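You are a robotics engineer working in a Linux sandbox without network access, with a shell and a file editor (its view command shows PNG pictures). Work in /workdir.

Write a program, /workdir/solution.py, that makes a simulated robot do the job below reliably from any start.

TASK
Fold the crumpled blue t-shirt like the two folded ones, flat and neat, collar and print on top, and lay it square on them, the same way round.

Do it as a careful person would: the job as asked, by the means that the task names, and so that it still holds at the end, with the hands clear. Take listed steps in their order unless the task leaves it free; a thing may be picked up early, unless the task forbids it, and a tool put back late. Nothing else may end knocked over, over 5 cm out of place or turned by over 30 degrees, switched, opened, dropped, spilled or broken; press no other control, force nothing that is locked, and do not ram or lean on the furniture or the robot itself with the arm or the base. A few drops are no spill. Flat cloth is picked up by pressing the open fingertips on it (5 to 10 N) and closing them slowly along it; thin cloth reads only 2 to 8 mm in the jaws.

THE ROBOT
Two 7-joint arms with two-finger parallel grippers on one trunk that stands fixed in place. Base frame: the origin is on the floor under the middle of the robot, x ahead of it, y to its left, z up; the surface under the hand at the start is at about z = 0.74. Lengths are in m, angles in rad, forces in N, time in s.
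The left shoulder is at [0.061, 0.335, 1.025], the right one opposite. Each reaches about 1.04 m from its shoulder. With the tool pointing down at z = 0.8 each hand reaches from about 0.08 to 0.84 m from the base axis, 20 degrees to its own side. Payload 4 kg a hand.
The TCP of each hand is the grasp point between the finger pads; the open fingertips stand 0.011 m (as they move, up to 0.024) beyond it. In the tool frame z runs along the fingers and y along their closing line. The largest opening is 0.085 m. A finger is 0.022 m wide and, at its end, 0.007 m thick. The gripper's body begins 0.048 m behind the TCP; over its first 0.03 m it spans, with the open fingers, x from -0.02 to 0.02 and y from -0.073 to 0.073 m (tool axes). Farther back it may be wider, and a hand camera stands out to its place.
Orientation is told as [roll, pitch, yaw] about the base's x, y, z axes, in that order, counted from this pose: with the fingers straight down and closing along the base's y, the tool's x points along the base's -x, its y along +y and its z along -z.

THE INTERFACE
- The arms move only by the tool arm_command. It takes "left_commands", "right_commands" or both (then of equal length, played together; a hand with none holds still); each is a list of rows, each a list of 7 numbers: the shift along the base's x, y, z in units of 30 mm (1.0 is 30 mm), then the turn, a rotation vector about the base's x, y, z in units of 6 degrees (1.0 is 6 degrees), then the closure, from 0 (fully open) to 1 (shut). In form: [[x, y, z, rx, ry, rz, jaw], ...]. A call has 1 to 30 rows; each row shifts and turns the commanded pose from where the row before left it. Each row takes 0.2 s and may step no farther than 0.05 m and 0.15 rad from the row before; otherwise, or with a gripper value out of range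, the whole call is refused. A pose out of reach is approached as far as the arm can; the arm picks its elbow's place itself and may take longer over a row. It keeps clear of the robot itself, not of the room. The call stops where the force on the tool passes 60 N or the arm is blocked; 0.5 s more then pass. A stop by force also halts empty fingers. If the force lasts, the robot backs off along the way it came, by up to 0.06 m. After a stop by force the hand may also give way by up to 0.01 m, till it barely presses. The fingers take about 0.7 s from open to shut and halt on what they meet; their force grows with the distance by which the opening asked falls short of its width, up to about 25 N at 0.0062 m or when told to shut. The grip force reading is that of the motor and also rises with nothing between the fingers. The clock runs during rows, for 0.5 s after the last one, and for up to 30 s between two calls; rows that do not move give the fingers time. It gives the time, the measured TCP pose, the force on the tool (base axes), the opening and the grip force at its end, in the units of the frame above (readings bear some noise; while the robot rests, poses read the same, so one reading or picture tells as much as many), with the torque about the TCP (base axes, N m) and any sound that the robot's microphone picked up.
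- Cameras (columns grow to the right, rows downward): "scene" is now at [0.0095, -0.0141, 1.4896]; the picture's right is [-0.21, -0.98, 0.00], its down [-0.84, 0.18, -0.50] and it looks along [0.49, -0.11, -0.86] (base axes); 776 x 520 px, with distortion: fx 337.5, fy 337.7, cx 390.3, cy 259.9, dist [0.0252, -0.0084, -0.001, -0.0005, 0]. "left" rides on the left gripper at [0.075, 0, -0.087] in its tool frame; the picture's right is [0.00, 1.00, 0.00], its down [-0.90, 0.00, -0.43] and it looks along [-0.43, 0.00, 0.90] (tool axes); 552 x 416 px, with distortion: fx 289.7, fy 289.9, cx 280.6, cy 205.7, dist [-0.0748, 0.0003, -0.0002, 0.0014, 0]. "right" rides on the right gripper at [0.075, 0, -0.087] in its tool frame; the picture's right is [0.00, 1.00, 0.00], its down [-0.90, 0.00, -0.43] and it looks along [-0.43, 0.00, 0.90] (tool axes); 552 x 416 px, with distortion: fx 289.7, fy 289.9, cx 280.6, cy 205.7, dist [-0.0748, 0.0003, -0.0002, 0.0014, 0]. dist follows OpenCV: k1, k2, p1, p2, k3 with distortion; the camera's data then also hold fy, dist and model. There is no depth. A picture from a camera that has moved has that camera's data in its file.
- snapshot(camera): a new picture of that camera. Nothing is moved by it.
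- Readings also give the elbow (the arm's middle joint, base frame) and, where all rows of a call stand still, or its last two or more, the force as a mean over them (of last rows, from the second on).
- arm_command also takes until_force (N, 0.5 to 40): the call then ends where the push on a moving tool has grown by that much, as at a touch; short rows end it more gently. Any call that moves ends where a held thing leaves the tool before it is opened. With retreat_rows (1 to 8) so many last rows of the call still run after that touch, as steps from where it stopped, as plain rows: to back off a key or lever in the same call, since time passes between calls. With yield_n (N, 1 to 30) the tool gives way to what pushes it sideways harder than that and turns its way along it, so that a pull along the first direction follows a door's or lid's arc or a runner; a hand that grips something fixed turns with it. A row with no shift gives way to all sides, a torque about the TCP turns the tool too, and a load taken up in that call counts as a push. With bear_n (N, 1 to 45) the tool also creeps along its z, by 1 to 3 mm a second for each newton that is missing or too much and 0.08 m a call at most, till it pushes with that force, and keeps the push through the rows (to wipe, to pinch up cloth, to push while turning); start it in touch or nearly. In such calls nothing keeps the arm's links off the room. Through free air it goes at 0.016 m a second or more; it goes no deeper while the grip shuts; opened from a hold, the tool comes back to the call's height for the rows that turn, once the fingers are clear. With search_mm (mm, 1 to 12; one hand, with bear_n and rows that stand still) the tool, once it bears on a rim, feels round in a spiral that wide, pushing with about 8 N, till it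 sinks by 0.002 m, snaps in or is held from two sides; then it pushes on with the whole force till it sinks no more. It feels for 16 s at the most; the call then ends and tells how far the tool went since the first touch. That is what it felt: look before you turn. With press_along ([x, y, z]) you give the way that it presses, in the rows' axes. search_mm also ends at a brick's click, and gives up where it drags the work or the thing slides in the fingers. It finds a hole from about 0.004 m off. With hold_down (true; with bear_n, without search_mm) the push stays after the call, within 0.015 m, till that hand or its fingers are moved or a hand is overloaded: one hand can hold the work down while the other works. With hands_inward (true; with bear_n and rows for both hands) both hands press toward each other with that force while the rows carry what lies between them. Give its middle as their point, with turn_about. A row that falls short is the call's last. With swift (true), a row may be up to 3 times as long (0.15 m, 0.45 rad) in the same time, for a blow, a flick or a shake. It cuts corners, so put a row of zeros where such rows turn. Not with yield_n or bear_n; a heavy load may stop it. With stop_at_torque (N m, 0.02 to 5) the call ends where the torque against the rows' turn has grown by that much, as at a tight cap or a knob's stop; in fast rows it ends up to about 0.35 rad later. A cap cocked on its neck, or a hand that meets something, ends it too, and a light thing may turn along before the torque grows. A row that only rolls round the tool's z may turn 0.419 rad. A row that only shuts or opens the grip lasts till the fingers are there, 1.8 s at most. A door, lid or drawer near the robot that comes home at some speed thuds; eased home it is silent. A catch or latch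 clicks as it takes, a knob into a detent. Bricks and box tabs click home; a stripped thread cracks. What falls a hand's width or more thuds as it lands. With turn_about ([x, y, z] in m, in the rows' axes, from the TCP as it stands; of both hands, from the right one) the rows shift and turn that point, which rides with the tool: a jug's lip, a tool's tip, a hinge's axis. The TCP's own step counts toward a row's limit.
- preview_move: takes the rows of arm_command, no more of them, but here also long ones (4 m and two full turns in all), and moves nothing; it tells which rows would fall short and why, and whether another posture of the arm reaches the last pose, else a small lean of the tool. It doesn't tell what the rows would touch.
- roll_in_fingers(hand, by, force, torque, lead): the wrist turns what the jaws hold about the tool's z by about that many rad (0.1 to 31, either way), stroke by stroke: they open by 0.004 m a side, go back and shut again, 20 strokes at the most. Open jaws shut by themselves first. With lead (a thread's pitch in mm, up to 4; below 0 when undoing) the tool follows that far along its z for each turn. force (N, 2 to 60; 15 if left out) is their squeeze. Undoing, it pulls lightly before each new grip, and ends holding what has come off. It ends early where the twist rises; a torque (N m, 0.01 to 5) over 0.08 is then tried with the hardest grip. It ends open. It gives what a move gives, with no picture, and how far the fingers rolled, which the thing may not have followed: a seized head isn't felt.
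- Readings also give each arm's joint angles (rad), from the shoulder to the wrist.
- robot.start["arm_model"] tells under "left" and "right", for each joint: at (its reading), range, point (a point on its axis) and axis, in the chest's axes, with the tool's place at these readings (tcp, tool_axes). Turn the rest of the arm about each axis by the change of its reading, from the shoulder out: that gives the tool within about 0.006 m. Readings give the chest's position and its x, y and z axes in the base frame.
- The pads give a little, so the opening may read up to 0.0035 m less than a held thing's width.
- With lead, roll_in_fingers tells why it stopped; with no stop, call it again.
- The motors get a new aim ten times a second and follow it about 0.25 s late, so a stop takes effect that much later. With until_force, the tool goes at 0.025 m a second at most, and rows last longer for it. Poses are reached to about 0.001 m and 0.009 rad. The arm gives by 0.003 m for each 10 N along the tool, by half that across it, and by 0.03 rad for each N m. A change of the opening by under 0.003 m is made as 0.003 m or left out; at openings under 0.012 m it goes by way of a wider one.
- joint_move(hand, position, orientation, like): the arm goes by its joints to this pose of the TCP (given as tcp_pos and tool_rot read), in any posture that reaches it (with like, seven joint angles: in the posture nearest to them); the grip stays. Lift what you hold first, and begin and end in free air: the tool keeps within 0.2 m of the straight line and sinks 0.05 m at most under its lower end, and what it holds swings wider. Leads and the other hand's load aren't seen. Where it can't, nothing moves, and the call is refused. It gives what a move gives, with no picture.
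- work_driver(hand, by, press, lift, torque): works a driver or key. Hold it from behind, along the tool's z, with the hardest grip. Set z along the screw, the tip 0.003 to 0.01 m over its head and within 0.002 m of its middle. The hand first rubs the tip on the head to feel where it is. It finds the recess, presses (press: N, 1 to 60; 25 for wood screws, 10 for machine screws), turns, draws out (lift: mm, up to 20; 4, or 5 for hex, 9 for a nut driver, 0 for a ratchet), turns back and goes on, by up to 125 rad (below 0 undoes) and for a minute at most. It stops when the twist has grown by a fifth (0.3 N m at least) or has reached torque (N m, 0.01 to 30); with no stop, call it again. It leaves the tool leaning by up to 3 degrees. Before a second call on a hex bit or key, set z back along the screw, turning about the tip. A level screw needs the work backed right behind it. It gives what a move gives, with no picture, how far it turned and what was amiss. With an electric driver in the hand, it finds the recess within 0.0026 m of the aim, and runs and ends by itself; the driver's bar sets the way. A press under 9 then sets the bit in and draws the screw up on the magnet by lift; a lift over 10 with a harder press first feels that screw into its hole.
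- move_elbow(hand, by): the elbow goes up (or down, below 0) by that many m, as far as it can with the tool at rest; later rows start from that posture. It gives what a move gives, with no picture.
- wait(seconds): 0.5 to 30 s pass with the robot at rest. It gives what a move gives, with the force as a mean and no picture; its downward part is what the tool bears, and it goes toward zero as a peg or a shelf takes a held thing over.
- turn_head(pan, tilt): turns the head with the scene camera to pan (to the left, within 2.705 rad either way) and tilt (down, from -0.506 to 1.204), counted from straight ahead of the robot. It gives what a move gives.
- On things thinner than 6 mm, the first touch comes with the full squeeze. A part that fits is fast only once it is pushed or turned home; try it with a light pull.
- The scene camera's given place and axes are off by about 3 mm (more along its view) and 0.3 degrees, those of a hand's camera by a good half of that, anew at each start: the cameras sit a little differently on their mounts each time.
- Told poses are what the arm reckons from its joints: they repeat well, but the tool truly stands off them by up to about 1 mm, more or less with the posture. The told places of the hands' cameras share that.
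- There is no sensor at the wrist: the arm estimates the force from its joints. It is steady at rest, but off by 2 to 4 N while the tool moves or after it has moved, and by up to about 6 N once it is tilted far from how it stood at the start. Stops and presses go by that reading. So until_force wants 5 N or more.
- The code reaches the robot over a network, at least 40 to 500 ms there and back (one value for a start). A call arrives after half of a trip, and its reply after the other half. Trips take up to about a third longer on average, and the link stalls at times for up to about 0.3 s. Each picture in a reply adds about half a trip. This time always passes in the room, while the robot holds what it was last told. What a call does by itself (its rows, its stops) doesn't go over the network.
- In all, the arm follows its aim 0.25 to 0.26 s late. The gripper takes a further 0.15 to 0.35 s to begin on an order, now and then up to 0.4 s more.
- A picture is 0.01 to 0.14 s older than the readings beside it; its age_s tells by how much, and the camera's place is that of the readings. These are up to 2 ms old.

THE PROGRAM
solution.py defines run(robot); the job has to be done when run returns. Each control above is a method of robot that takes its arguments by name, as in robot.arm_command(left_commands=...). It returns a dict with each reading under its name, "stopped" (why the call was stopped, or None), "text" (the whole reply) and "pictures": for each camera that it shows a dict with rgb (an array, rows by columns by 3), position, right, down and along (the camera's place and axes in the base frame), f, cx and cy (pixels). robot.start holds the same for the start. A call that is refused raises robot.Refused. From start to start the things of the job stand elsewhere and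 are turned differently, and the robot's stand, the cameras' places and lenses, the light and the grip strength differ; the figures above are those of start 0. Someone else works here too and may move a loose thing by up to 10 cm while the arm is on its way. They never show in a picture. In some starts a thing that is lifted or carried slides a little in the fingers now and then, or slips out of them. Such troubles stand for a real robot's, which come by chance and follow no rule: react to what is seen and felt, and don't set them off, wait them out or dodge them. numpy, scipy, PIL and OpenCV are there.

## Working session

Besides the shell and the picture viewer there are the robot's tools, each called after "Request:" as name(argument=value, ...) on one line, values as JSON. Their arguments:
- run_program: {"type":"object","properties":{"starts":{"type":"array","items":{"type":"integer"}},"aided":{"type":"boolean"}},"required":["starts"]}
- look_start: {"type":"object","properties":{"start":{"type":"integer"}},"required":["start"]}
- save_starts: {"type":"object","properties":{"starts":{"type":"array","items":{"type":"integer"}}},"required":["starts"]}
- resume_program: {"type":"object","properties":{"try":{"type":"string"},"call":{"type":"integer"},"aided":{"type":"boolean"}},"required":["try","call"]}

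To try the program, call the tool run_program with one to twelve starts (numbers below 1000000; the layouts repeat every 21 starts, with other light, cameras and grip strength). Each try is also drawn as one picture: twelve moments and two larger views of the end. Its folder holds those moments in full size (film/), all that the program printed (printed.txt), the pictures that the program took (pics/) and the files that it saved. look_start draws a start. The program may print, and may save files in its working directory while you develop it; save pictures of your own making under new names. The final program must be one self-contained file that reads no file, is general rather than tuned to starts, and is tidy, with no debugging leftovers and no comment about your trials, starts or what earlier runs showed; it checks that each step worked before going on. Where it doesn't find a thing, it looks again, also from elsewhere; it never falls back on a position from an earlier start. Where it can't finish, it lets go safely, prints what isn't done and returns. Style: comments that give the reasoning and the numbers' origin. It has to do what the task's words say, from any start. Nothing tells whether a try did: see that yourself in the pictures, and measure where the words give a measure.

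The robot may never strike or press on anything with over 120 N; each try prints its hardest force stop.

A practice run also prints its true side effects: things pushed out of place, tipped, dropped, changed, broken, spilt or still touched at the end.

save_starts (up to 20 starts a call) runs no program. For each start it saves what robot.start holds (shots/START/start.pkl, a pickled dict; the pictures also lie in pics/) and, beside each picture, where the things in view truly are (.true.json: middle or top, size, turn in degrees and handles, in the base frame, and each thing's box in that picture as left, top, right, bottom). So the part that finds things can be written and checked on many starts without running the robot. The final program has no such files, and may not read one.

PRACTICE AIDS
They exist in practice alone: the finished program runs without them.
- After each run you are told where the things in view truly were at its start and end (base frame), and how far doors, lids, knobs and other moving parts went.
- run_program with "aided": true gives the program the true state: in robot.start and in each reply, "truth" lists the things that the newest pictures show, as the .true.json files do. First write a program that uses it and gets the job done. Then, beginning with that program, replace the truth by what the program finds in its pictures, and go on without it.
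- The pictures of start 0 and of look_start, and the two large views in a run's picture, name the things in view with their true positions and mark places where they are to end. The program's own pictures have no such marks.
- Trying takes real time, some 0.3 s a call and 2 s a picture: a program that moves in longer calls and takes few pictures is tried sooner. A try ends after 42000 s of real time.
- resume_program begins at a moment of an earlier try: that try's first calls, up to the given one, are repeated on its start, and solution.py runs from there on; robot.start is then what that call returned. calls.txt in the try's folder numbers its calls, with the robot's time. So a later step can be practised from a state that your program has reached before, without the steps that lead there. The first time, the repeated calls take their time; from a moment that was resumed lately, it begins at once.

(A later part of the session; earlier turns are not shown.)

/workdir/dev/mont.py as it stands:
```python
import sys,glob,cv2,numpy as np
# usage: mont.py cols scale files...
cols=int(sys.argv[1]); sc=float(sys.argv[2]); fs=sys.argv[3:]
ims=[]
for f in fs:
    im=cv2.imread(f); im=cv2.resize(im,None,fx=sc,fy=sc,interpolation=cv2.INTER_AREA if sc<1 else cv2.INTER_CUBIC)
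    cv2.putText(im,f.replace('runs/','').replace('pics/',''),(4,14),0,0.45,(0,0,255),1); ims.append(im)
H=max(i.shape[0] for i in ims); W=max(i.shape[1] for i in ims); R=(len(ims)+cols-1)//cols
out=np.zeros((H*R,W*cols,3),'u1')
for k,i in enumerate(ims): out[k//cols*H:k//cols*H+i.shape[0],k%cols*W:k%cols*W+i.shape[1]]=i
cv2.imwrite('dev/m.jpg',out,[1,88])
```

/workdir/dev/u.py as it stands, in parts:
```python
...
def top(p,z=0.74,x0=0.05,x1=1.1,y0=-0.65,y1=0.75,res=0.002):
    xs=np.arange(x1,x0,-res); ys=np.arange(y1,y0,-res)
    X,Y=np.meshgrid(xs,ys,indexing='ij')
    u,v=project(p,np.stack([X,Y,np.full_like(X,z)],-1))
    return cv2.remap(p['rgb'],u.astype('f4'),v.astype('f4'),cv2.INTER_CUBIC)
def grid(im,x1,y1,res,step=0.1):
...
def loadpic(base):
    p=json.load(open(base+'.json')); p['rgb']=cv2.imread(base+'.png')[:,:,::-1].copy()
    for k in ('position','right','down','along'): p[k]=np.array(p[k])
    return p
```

```bash
cd /workdir; ls runs/005_start7 runs/005_start0/pics; grep "^#" runs/005_start0/printed.txt;  grep "^#" runs/005_start3/printed.txt; python3 dev/mont.py 4 0.85 $(for s in 0 1 2 3 4 5 8 10 11; do ls runs/005_start$s/pics/*right.png | tail -1; done)
```

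```text
runs/005_start0/pics:
000_left.json
000_left.png
000_right.json
000_right.png
000_scene.json
000_scene.png
009_scene.json
009_scene.png
013_scene.json
013_scene.png
018_scene.json
018_scene.png
022_scene.json
022_scene.png
024_right.json
024_right.png

runs/005_start7:
pics
printed.txt
solution.py
#1 [13s t=6.5] jm right 
#2 [31s t=15.4] jm left 
#4 [399s t=26.1] go pinch rows=14 
#5 [640s t=30.9] go hang rows=16 
#6 snap scene 658s
#7 [900s t=36.7] go pinch rows=13 
#8 [1080s t=40.9] go diag rows=16 
#9 snap scene 1097s
#10 [1214s t=44.2] go let go rows=6 
#11 [1459s t=49.1] go pinch rows=13 
#12 [1578s t=51.8] go hem rows=9 
#13 snap scene 1600s
#14 [1927s t=56.2] go lay rows=14 
#15 [2058s t=60.3] go let go rows=10 
#16 snap scene 2063s
#17 [2077s t=63.7] go  rows=3 
#18 snap right 2080s
#1 [12s t=6.6] jm right 
#2 [31s t=15.5] jm left 
#4 [427s t=25.9] go pinch rows=14 
#5 [619s t=30.4] go hang rows=16 
#6 snap scene 625s
#7 [812s t=35.2] go pinch rows=13 
#8 [989s t=39.9] go diag rows=16 
#9 snap scene 994s
#10 [1097s t=42.5] go let go rows=6 
#11 [1291s t=46.6] go pinch rows=13 
#12 [1411s t=49.1] go hem rows=9 
#13 snap scene 1415s
#14 [1473s t=50.8] go shake rows=4 
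#15 snap scene 1478s
#16 [1687s t=54.5] go lay rows=14 
#17 [1819s t=58.5] go let go rows=10 
#18 snap scene 1822s
#19 [1829s t=61.2] go  rows=3 
#20 snap right 1830s
```

View /workdir/dev/m.jpg

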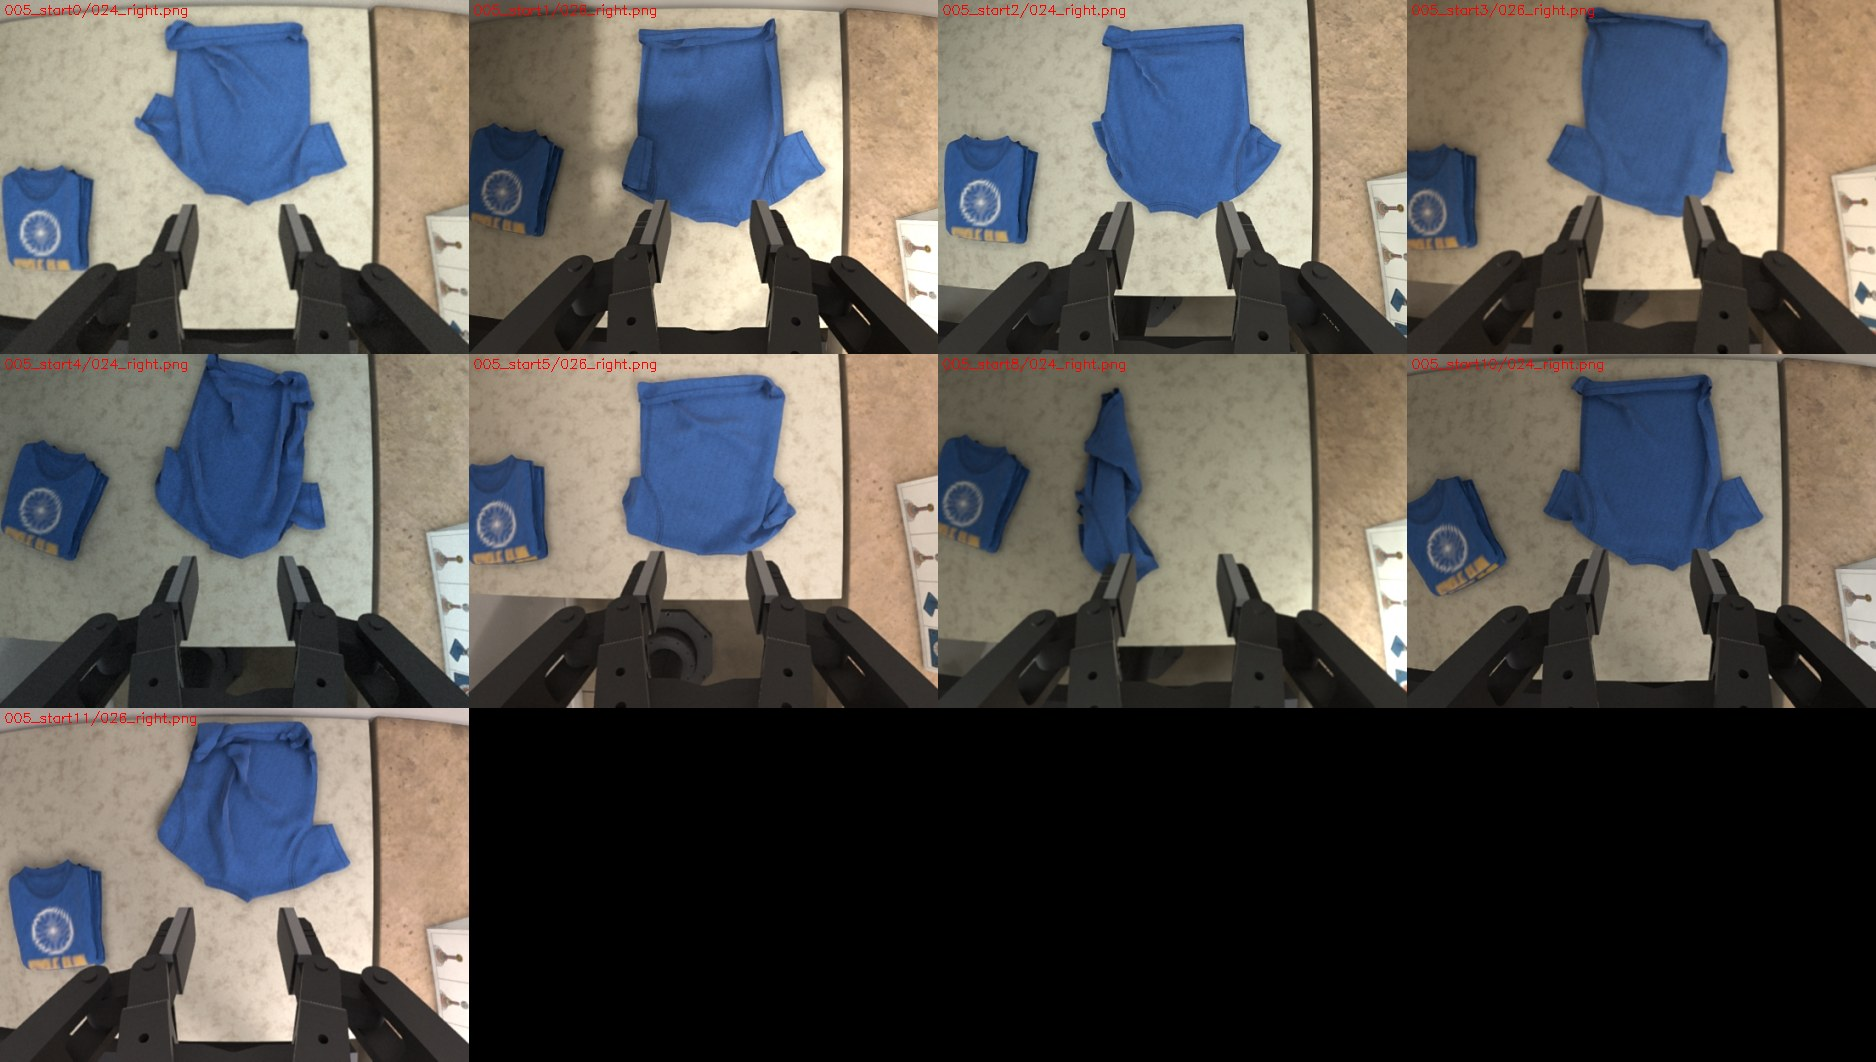

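```bash
cd /workdir; cat > dev/tops.py <<'E'
import sys; sys.path.insert(0,'dev')
from u import *
# tops.py cols res x0 x1 y0 y1 z files
cols=int(sys.argv[1]); res,x0,x1,y0,y1,z=map(float,sys.argv[2:8]); ims=[]
for f in sys.argv[8:]:
    p=loadpic(f[:-4]); im=top(p,z,x0,x1,y0,y1,res)[:,:,::-1].copy()
    g=np.percentile(im,95); im=np.clip((im/g)**0.8*235,0,255).astype('u1')
    im=grid(im,x1,y1,res); cv2.putText(im,f.replace('runs/','').replace('pics/',''),(40,im.shape[0]-6),0,0.45,(0,0,255),1); ims.append(im)
while len(ims)%cols: ims.append(ims[0]*0)
cv2.imwrite('dev/m.jpg',np.vstack([np.hstack(ims[i:i+cols]) for i in range(0,len(ims),cols)]),[1,90])
E
python3 dev/tops.py 3 0.0009 0.38 0.9 -0.5 0.06 0.744 $(for s in 0 1 2 3 10 11; do ls runs/005_start$s/pics/*right.png | tail -1; done); cp dev/m.jpg dev/m1.jpg
python3 dev/tops.py 4 0.0017 0.3 0.95 -0.55 0.25 0.744 $(for s in 0 1 2 3 4 5 6 8 9 10 11; do ls runs/005_start$s/pics/*scene.png | sed -n 3p; done); cp dev/m.jpg dev/m2.jpg
python3 dev/tops.py 4 0.0017 0.2 0.85 -0.55 0.25 0.744 $(for s in 0 1 2 3 4 5 6 8 9 10 11; do ls runs/005_start$s/pics/*scene.png | sed -n 2p; done)
```

```text
(no output)
```

View /workdir/dev/m1.jpg

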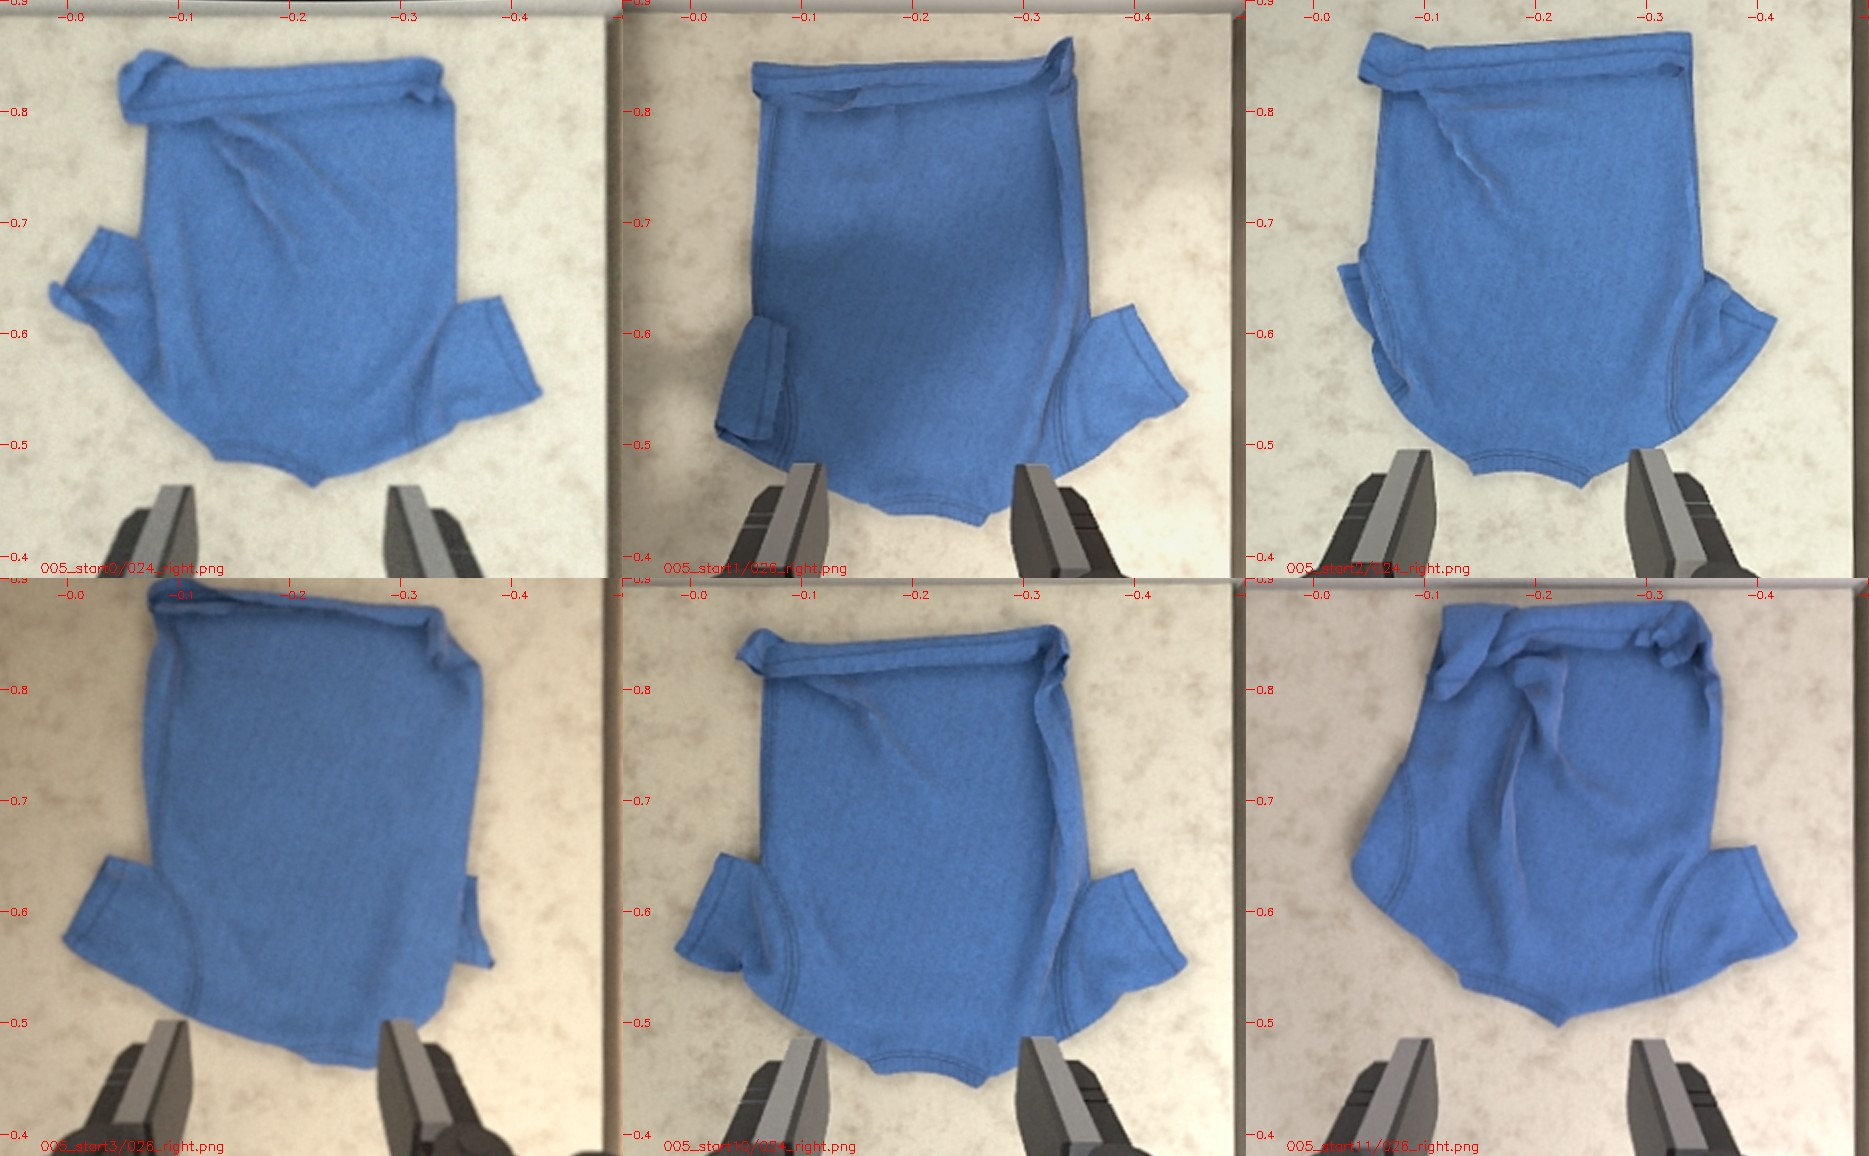

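View /workdir/dev/m2.jpg

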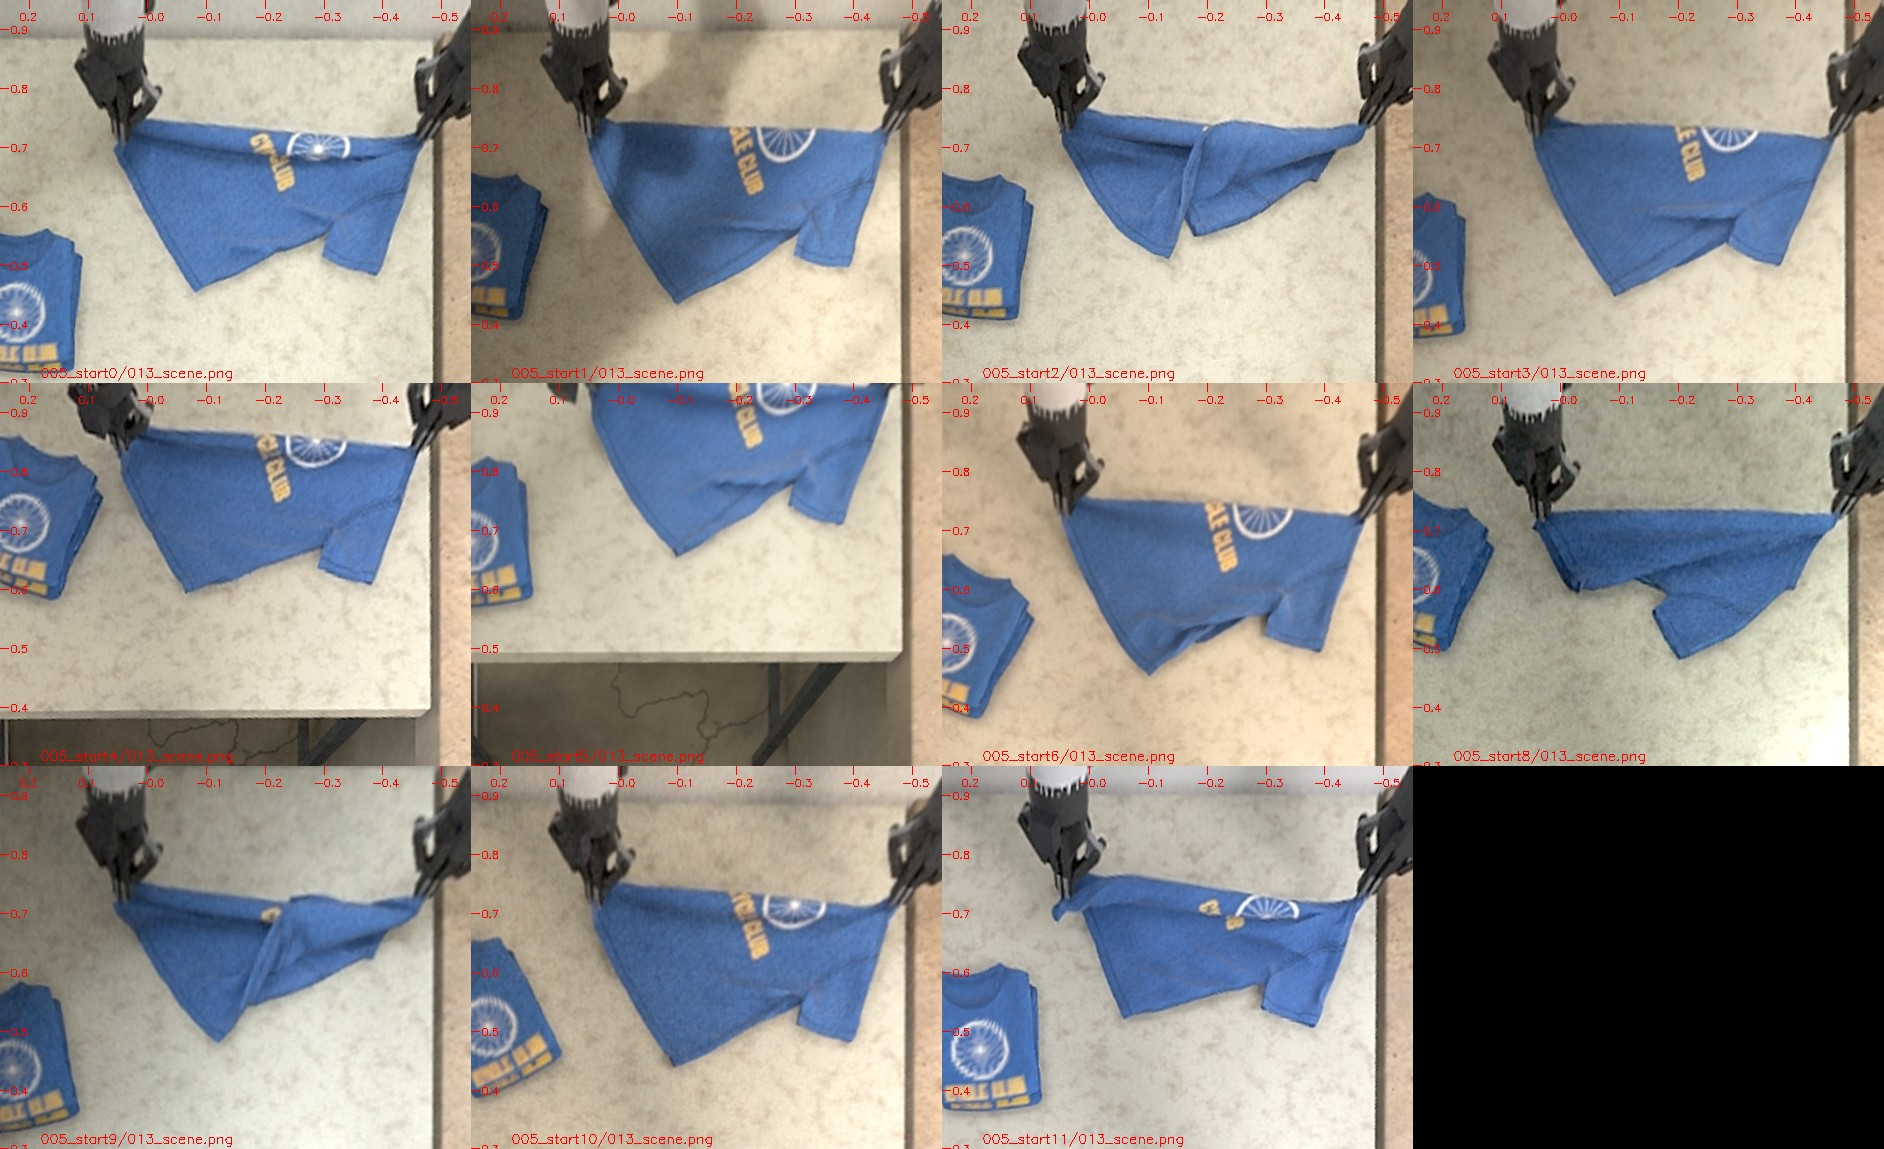

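View /workdir/dev/m.jpg

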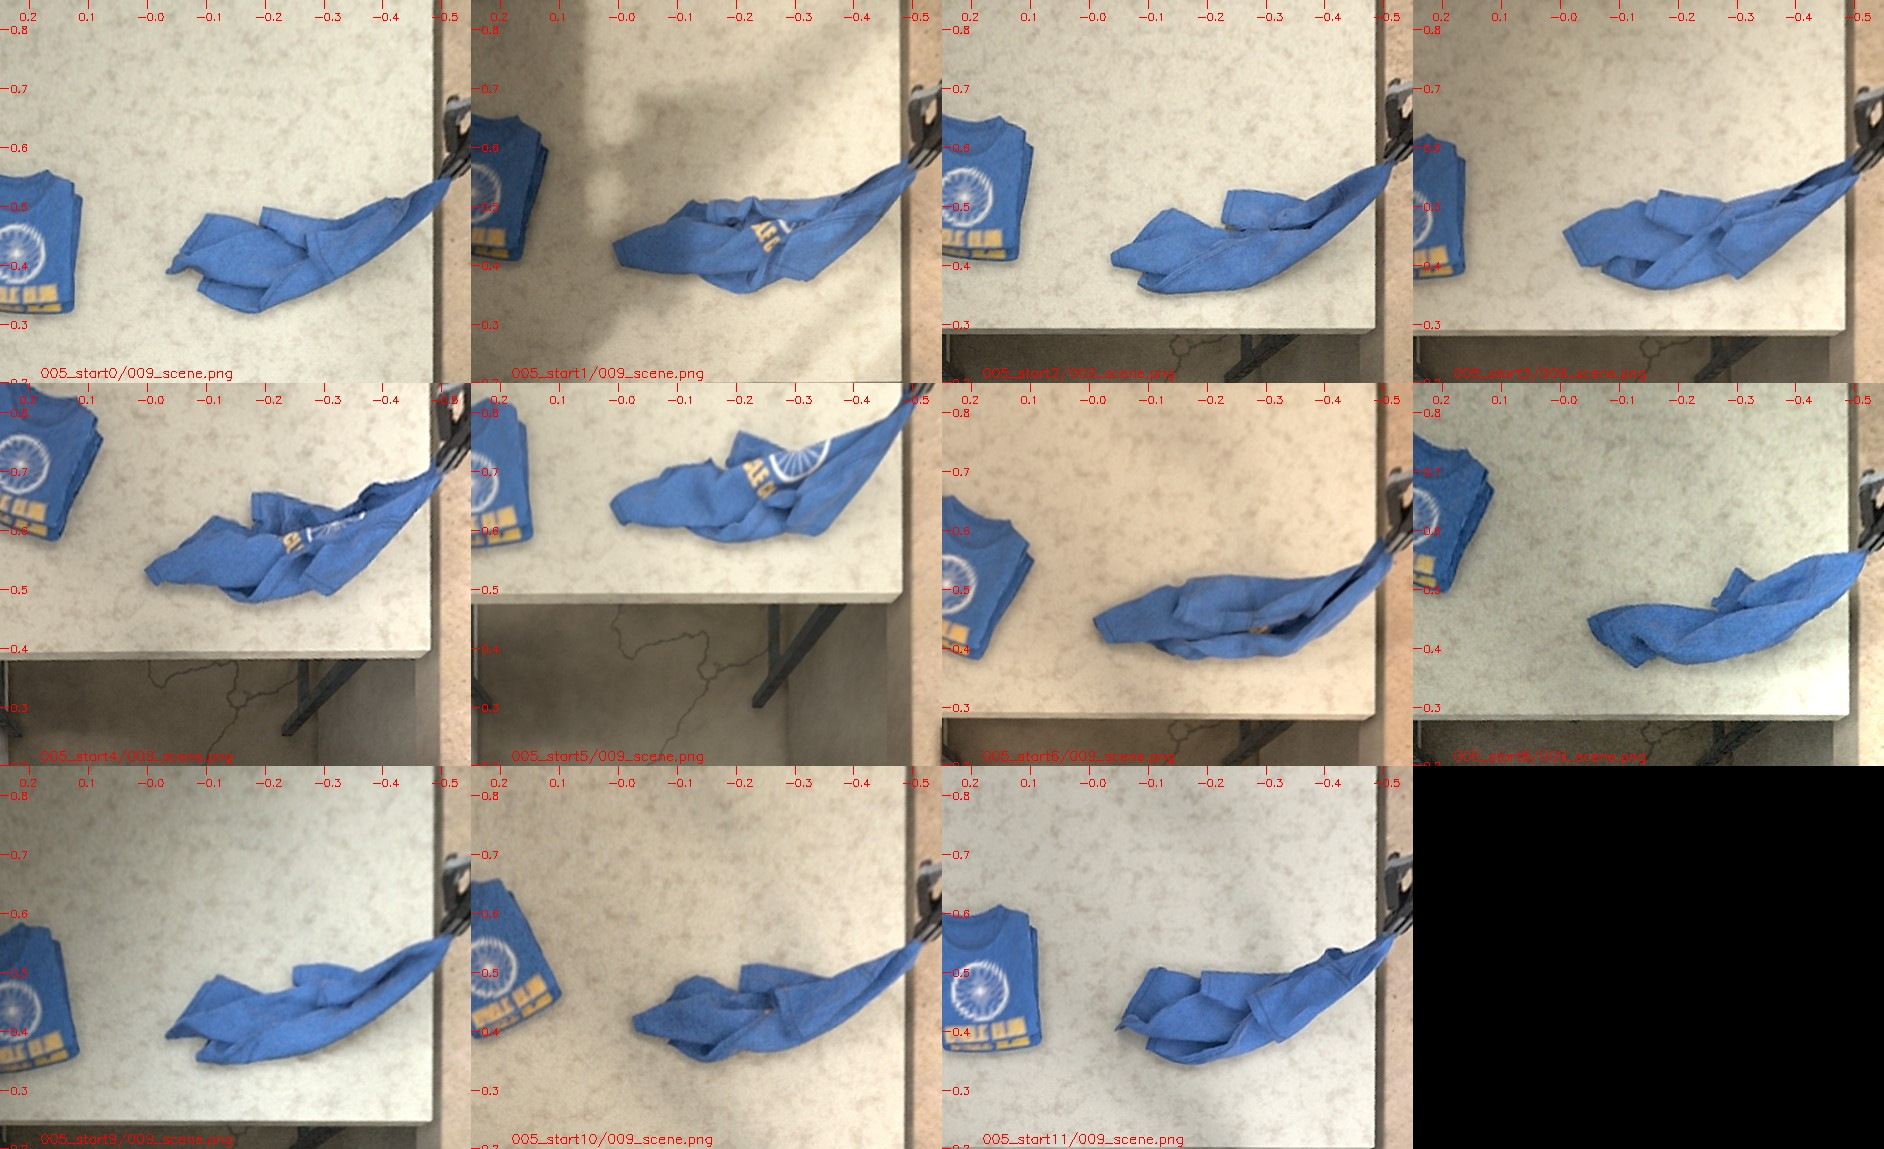

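```bash
cd /workdir; cat > dev/p1.py <<'E'
import time, os, pickle
import numpy as np, cv2
from scipy import ndimage as ndi, optimize
from scipy.spatial import cKDTree
from scipy.spatial.transform import Rotation as Rot
HANDS=('left','right')
ZT=0.74
def unit(v): v=np.asarray(v,float); return v/np.linalg.norm(v)
def P(xy,z): return np.array([xy[0],xy[1],z],float)
def heading(v): return np.arctan2(v[1],v[0])
def toward(a): return np.array([np.cos(a),np.sin(a)])
def wrap(a): return (a+np.pi)%(2*np.pi)-np.pi
def perp(v): return np.array([-v[1],v[0]])
def project(p,Q):
    Q=np.asarray(Q,float)-np.asarray(p['position'])
    z=Q@np.asarray(p['along']); z=np.where(np.abs(z)<1e-6,1e-6,z); x=Q@np.asarray(p['right'])/z; y=Q@np.asarray(p['down'])/z
    k1,k2,p1,p2,k3=p['dist']; r2=x*x+y*y
    g=1+r2*(k1+r2*(k2+r2*k3))
    u=x*g+2*p1*x*y+p2*(r2+2*x*x); v=y*g+p1*(r2+2*y*y)+2*p2*x*y
    bad=(z<=0.01)|(r2>3)
    return np.where(bad,-1e4,u*p['f']+p['cx']),np.where(bad,-1e4,v*p['fy']+p['cy'])
X1,Y1,RES=1.25,0.52,0.002
GX,GY=np.meshgrid(np.arange(X1,0.10,-RES),np.arange(Y1,-0.52,-RES),indexing='ij')
def top(p,z=ZT):
    u,v=project(p,np.stack([GX,GY,np.full_like(GX,z)],-1))
    return cv2.remap(p['rgb'],u.astype('f4'),v.astype('f4'),cv2.INTER_LINEAR)
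def colours(im):
    f=cv2.GaussianBlur(im.astype('f4'),(0,0),0.7); r,g,b=f[...,0],f[...,1],f[...,2]
    return (b>1.35*r+4)&(b>1.12*g)
def cloth(im):
    m=cv2.morphologyEx(colours(im).astype('u1'),cv2.MORPH_OPEN,np.ones((2,2)))
    return ndi.binary_fill_holes(cv2.morphologyEx(m,cv2.MORPH_CLOSE,cv2.getStructuringElement(cv2.MORPH_ELLIPSE,(5,5))))
def pts(m): return np.stack([GX[m],GY[m]],1)
def resample(poly,step,closed=True):
    poly=np.asarray(poly,float)
    if closed: poly=np.vstack([poly,poly[:1]])
    s=np.r_[0,np.cumsum(np.linalg.norm(np.diff(poly,axis=0),axis=1))]
    t=np.arange(0,s[-1],step)
    return np.stack([np.interp(t,s,poly[:,0]),np.interp(t,s,poly[:,1])],1)
class Shape:
    def __init__(s,mask):
        s.mask=mask; s.points=pts(mask); s.centre=s.points.mean(0); s.area=mask.sum()*RES**2
        c=max(cv2.findContours(mask.astype('u1'),cv2.RETR_EXTERNAL,cv2.CHAIN_APPROX_NONE)[0],key=len)[:,0]
        c=ndi.gaussian_filter1d(np.stack([X1-RES*c[:,1],Y1-RES*c[:,0]],1),1.0,axis=0,mode='wrap')
        if np.sum(c[:,0]*np.roll(c[:,1],-1)-c[:,1]*np.roll(c[:,0],-1))<0: c=c[::-1]
        s.edge=resample(c,RES); s.tree=cKDTree(s.edge)
    def corners(s,arm=0.026,widest=2.5):
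        k=int(arm/RES); a=np.roll(s.edge,k,0)-s.edge; b=np.roll(s.edge,-k,0)-s.edge
        ang=(np.arctan2(a[:,1],a[:,0])-np.arctan2(b[:,1],b[:,0]))%(2*np.pi)
        out=[]
        for i in np.nonzero((ang<=ndi.minimum_filter1d(ang,2*k-1,mode='wrap'))&(ang<widest))[0]:
            out.append((s.edge[i],toward(heading(b[i])+ang[i]/2),ang[i]))
        return out
    def gap(s,q): return s.tree.query(q)[0]
HEM,PIT,CUFF,SLEEVE,SHOULDER,NECK,NAPE=np.array([(0,0.155),(0.25,0.155),(0.245,0.195),(0.325,0.238),(0.40,0.125),(0.437,0.05),(0.425,0)])
HALF=np.array([(0,0),HEM,PIT,CUFF,SLEEVE,SHOULDER,NECK,NAPE])
SIDE=resample([HEM-[0,0.08],HEM,PIT,CUFF,SLEEVE,SLEEVE+0.6*(SHOULDER-SLEEVE)],0.008,False)
def cplx(p): p=np.asarray(p); return p[...,0]+1j*p[...,1]
def real(z): return np.stack([z.real,z.imag],-1)
def find_sides(shape):
    cs=shape.corners(); out=[]; span=np.linalg.norm(SLEEVE-HEM)
    for hem in cs:
        for sl in cs:
            if not 0.8<np.linalg.norm(hem[0]-sl[0])/span<1.12: continue
            for flip in (1,-1):
                t,a,b=cplx(SIDE*[1,flip]),cplx(HEM*[1,flip]),cplx(SLEEVE*[1,flip])
                k=(cplx(sl[0])-cplx(hem[0]))/(b-a)
                q=real((t-a)*k+cplx(hem[0])); mid=real(((0.2+0j)-a)*k+cplx(hem[0]))
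                if (mid-hem[0])@hem[1]<0: continue
                d=np.minimum(shape.gap(q),0.03)
                out.append((float(np.sqrt(np.mean(d**2))),hem,sl,flip,float(np.angle(k)),abs(k),q))
    return sorted(out,key=lambda o:o[0])
E
cat > dev/t1.py <<'E'
import sys,glob; sys.path.insert(0,'dev')
from p1 import *
from u import loadpic
ims=[]
fs=[]
for d in sorted(glob.glob('runs/005*')):
    g=sorted(glob.glob(d+'/pics/*scene.png'))
    fs+=g[2:3]
for d in sorted(glob.glob('runs/005*')):
    g=sorted(glob.glob(d+'/pics/*scene.png'))
    if len(g)>4: fs+=g[-1:]
def px(q): return np.stack([(Y1-q[...,1])/RES,(X1-q[...,0])/RES],-1).round().astype(int)
for f in fs:
    p=loadpic(f[:-4]); t=time.time(); im=top(p,ZT+0.003); m=cloth(im)
    lab,n=ndi.label(m); best=max((lab==i for i in range(1,n+1) if pts(lab==i).mean(0)[1]<0.05),key=lambda k:k.sum())
    s=Shape(best); r=find_sides(s); t=time.time()-t
    im=im[:,:,::-1].copy()
    cv2.polylines(im,[px(s.edge)],True,(0,255,0),1)
    for c in s.corners(): cv2.circle(im,tuple(px(c[0])),3,(0,0,255),1)
    if r: cv2.polylines(im,[px(r[0][-1])],False,(0,0,255),1)
    cx=int(px(s.centre)[1]); im=im[max(cx-150,0):max(cx-150,0)+300,180:]
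    cv2.putText(im,f[9:17]+' '+' '.join(f'{o[0]*1000:.1f}' for o in r[:3])+f' A{s.area:.3f} {t:.2f}',(3,15),0,0.45,(0,0,0),1); ims.append(im)
while len(ims)%5: ims.append(ims[0]*0)
cv2.imwrite('dev/m.jpg',np.vstack([np.hstack(ims[i:i+5]) for i in range(0,len(ims),5)]),[1,90])
E
python3 dev/t1.py
```

```text
(no output)
```

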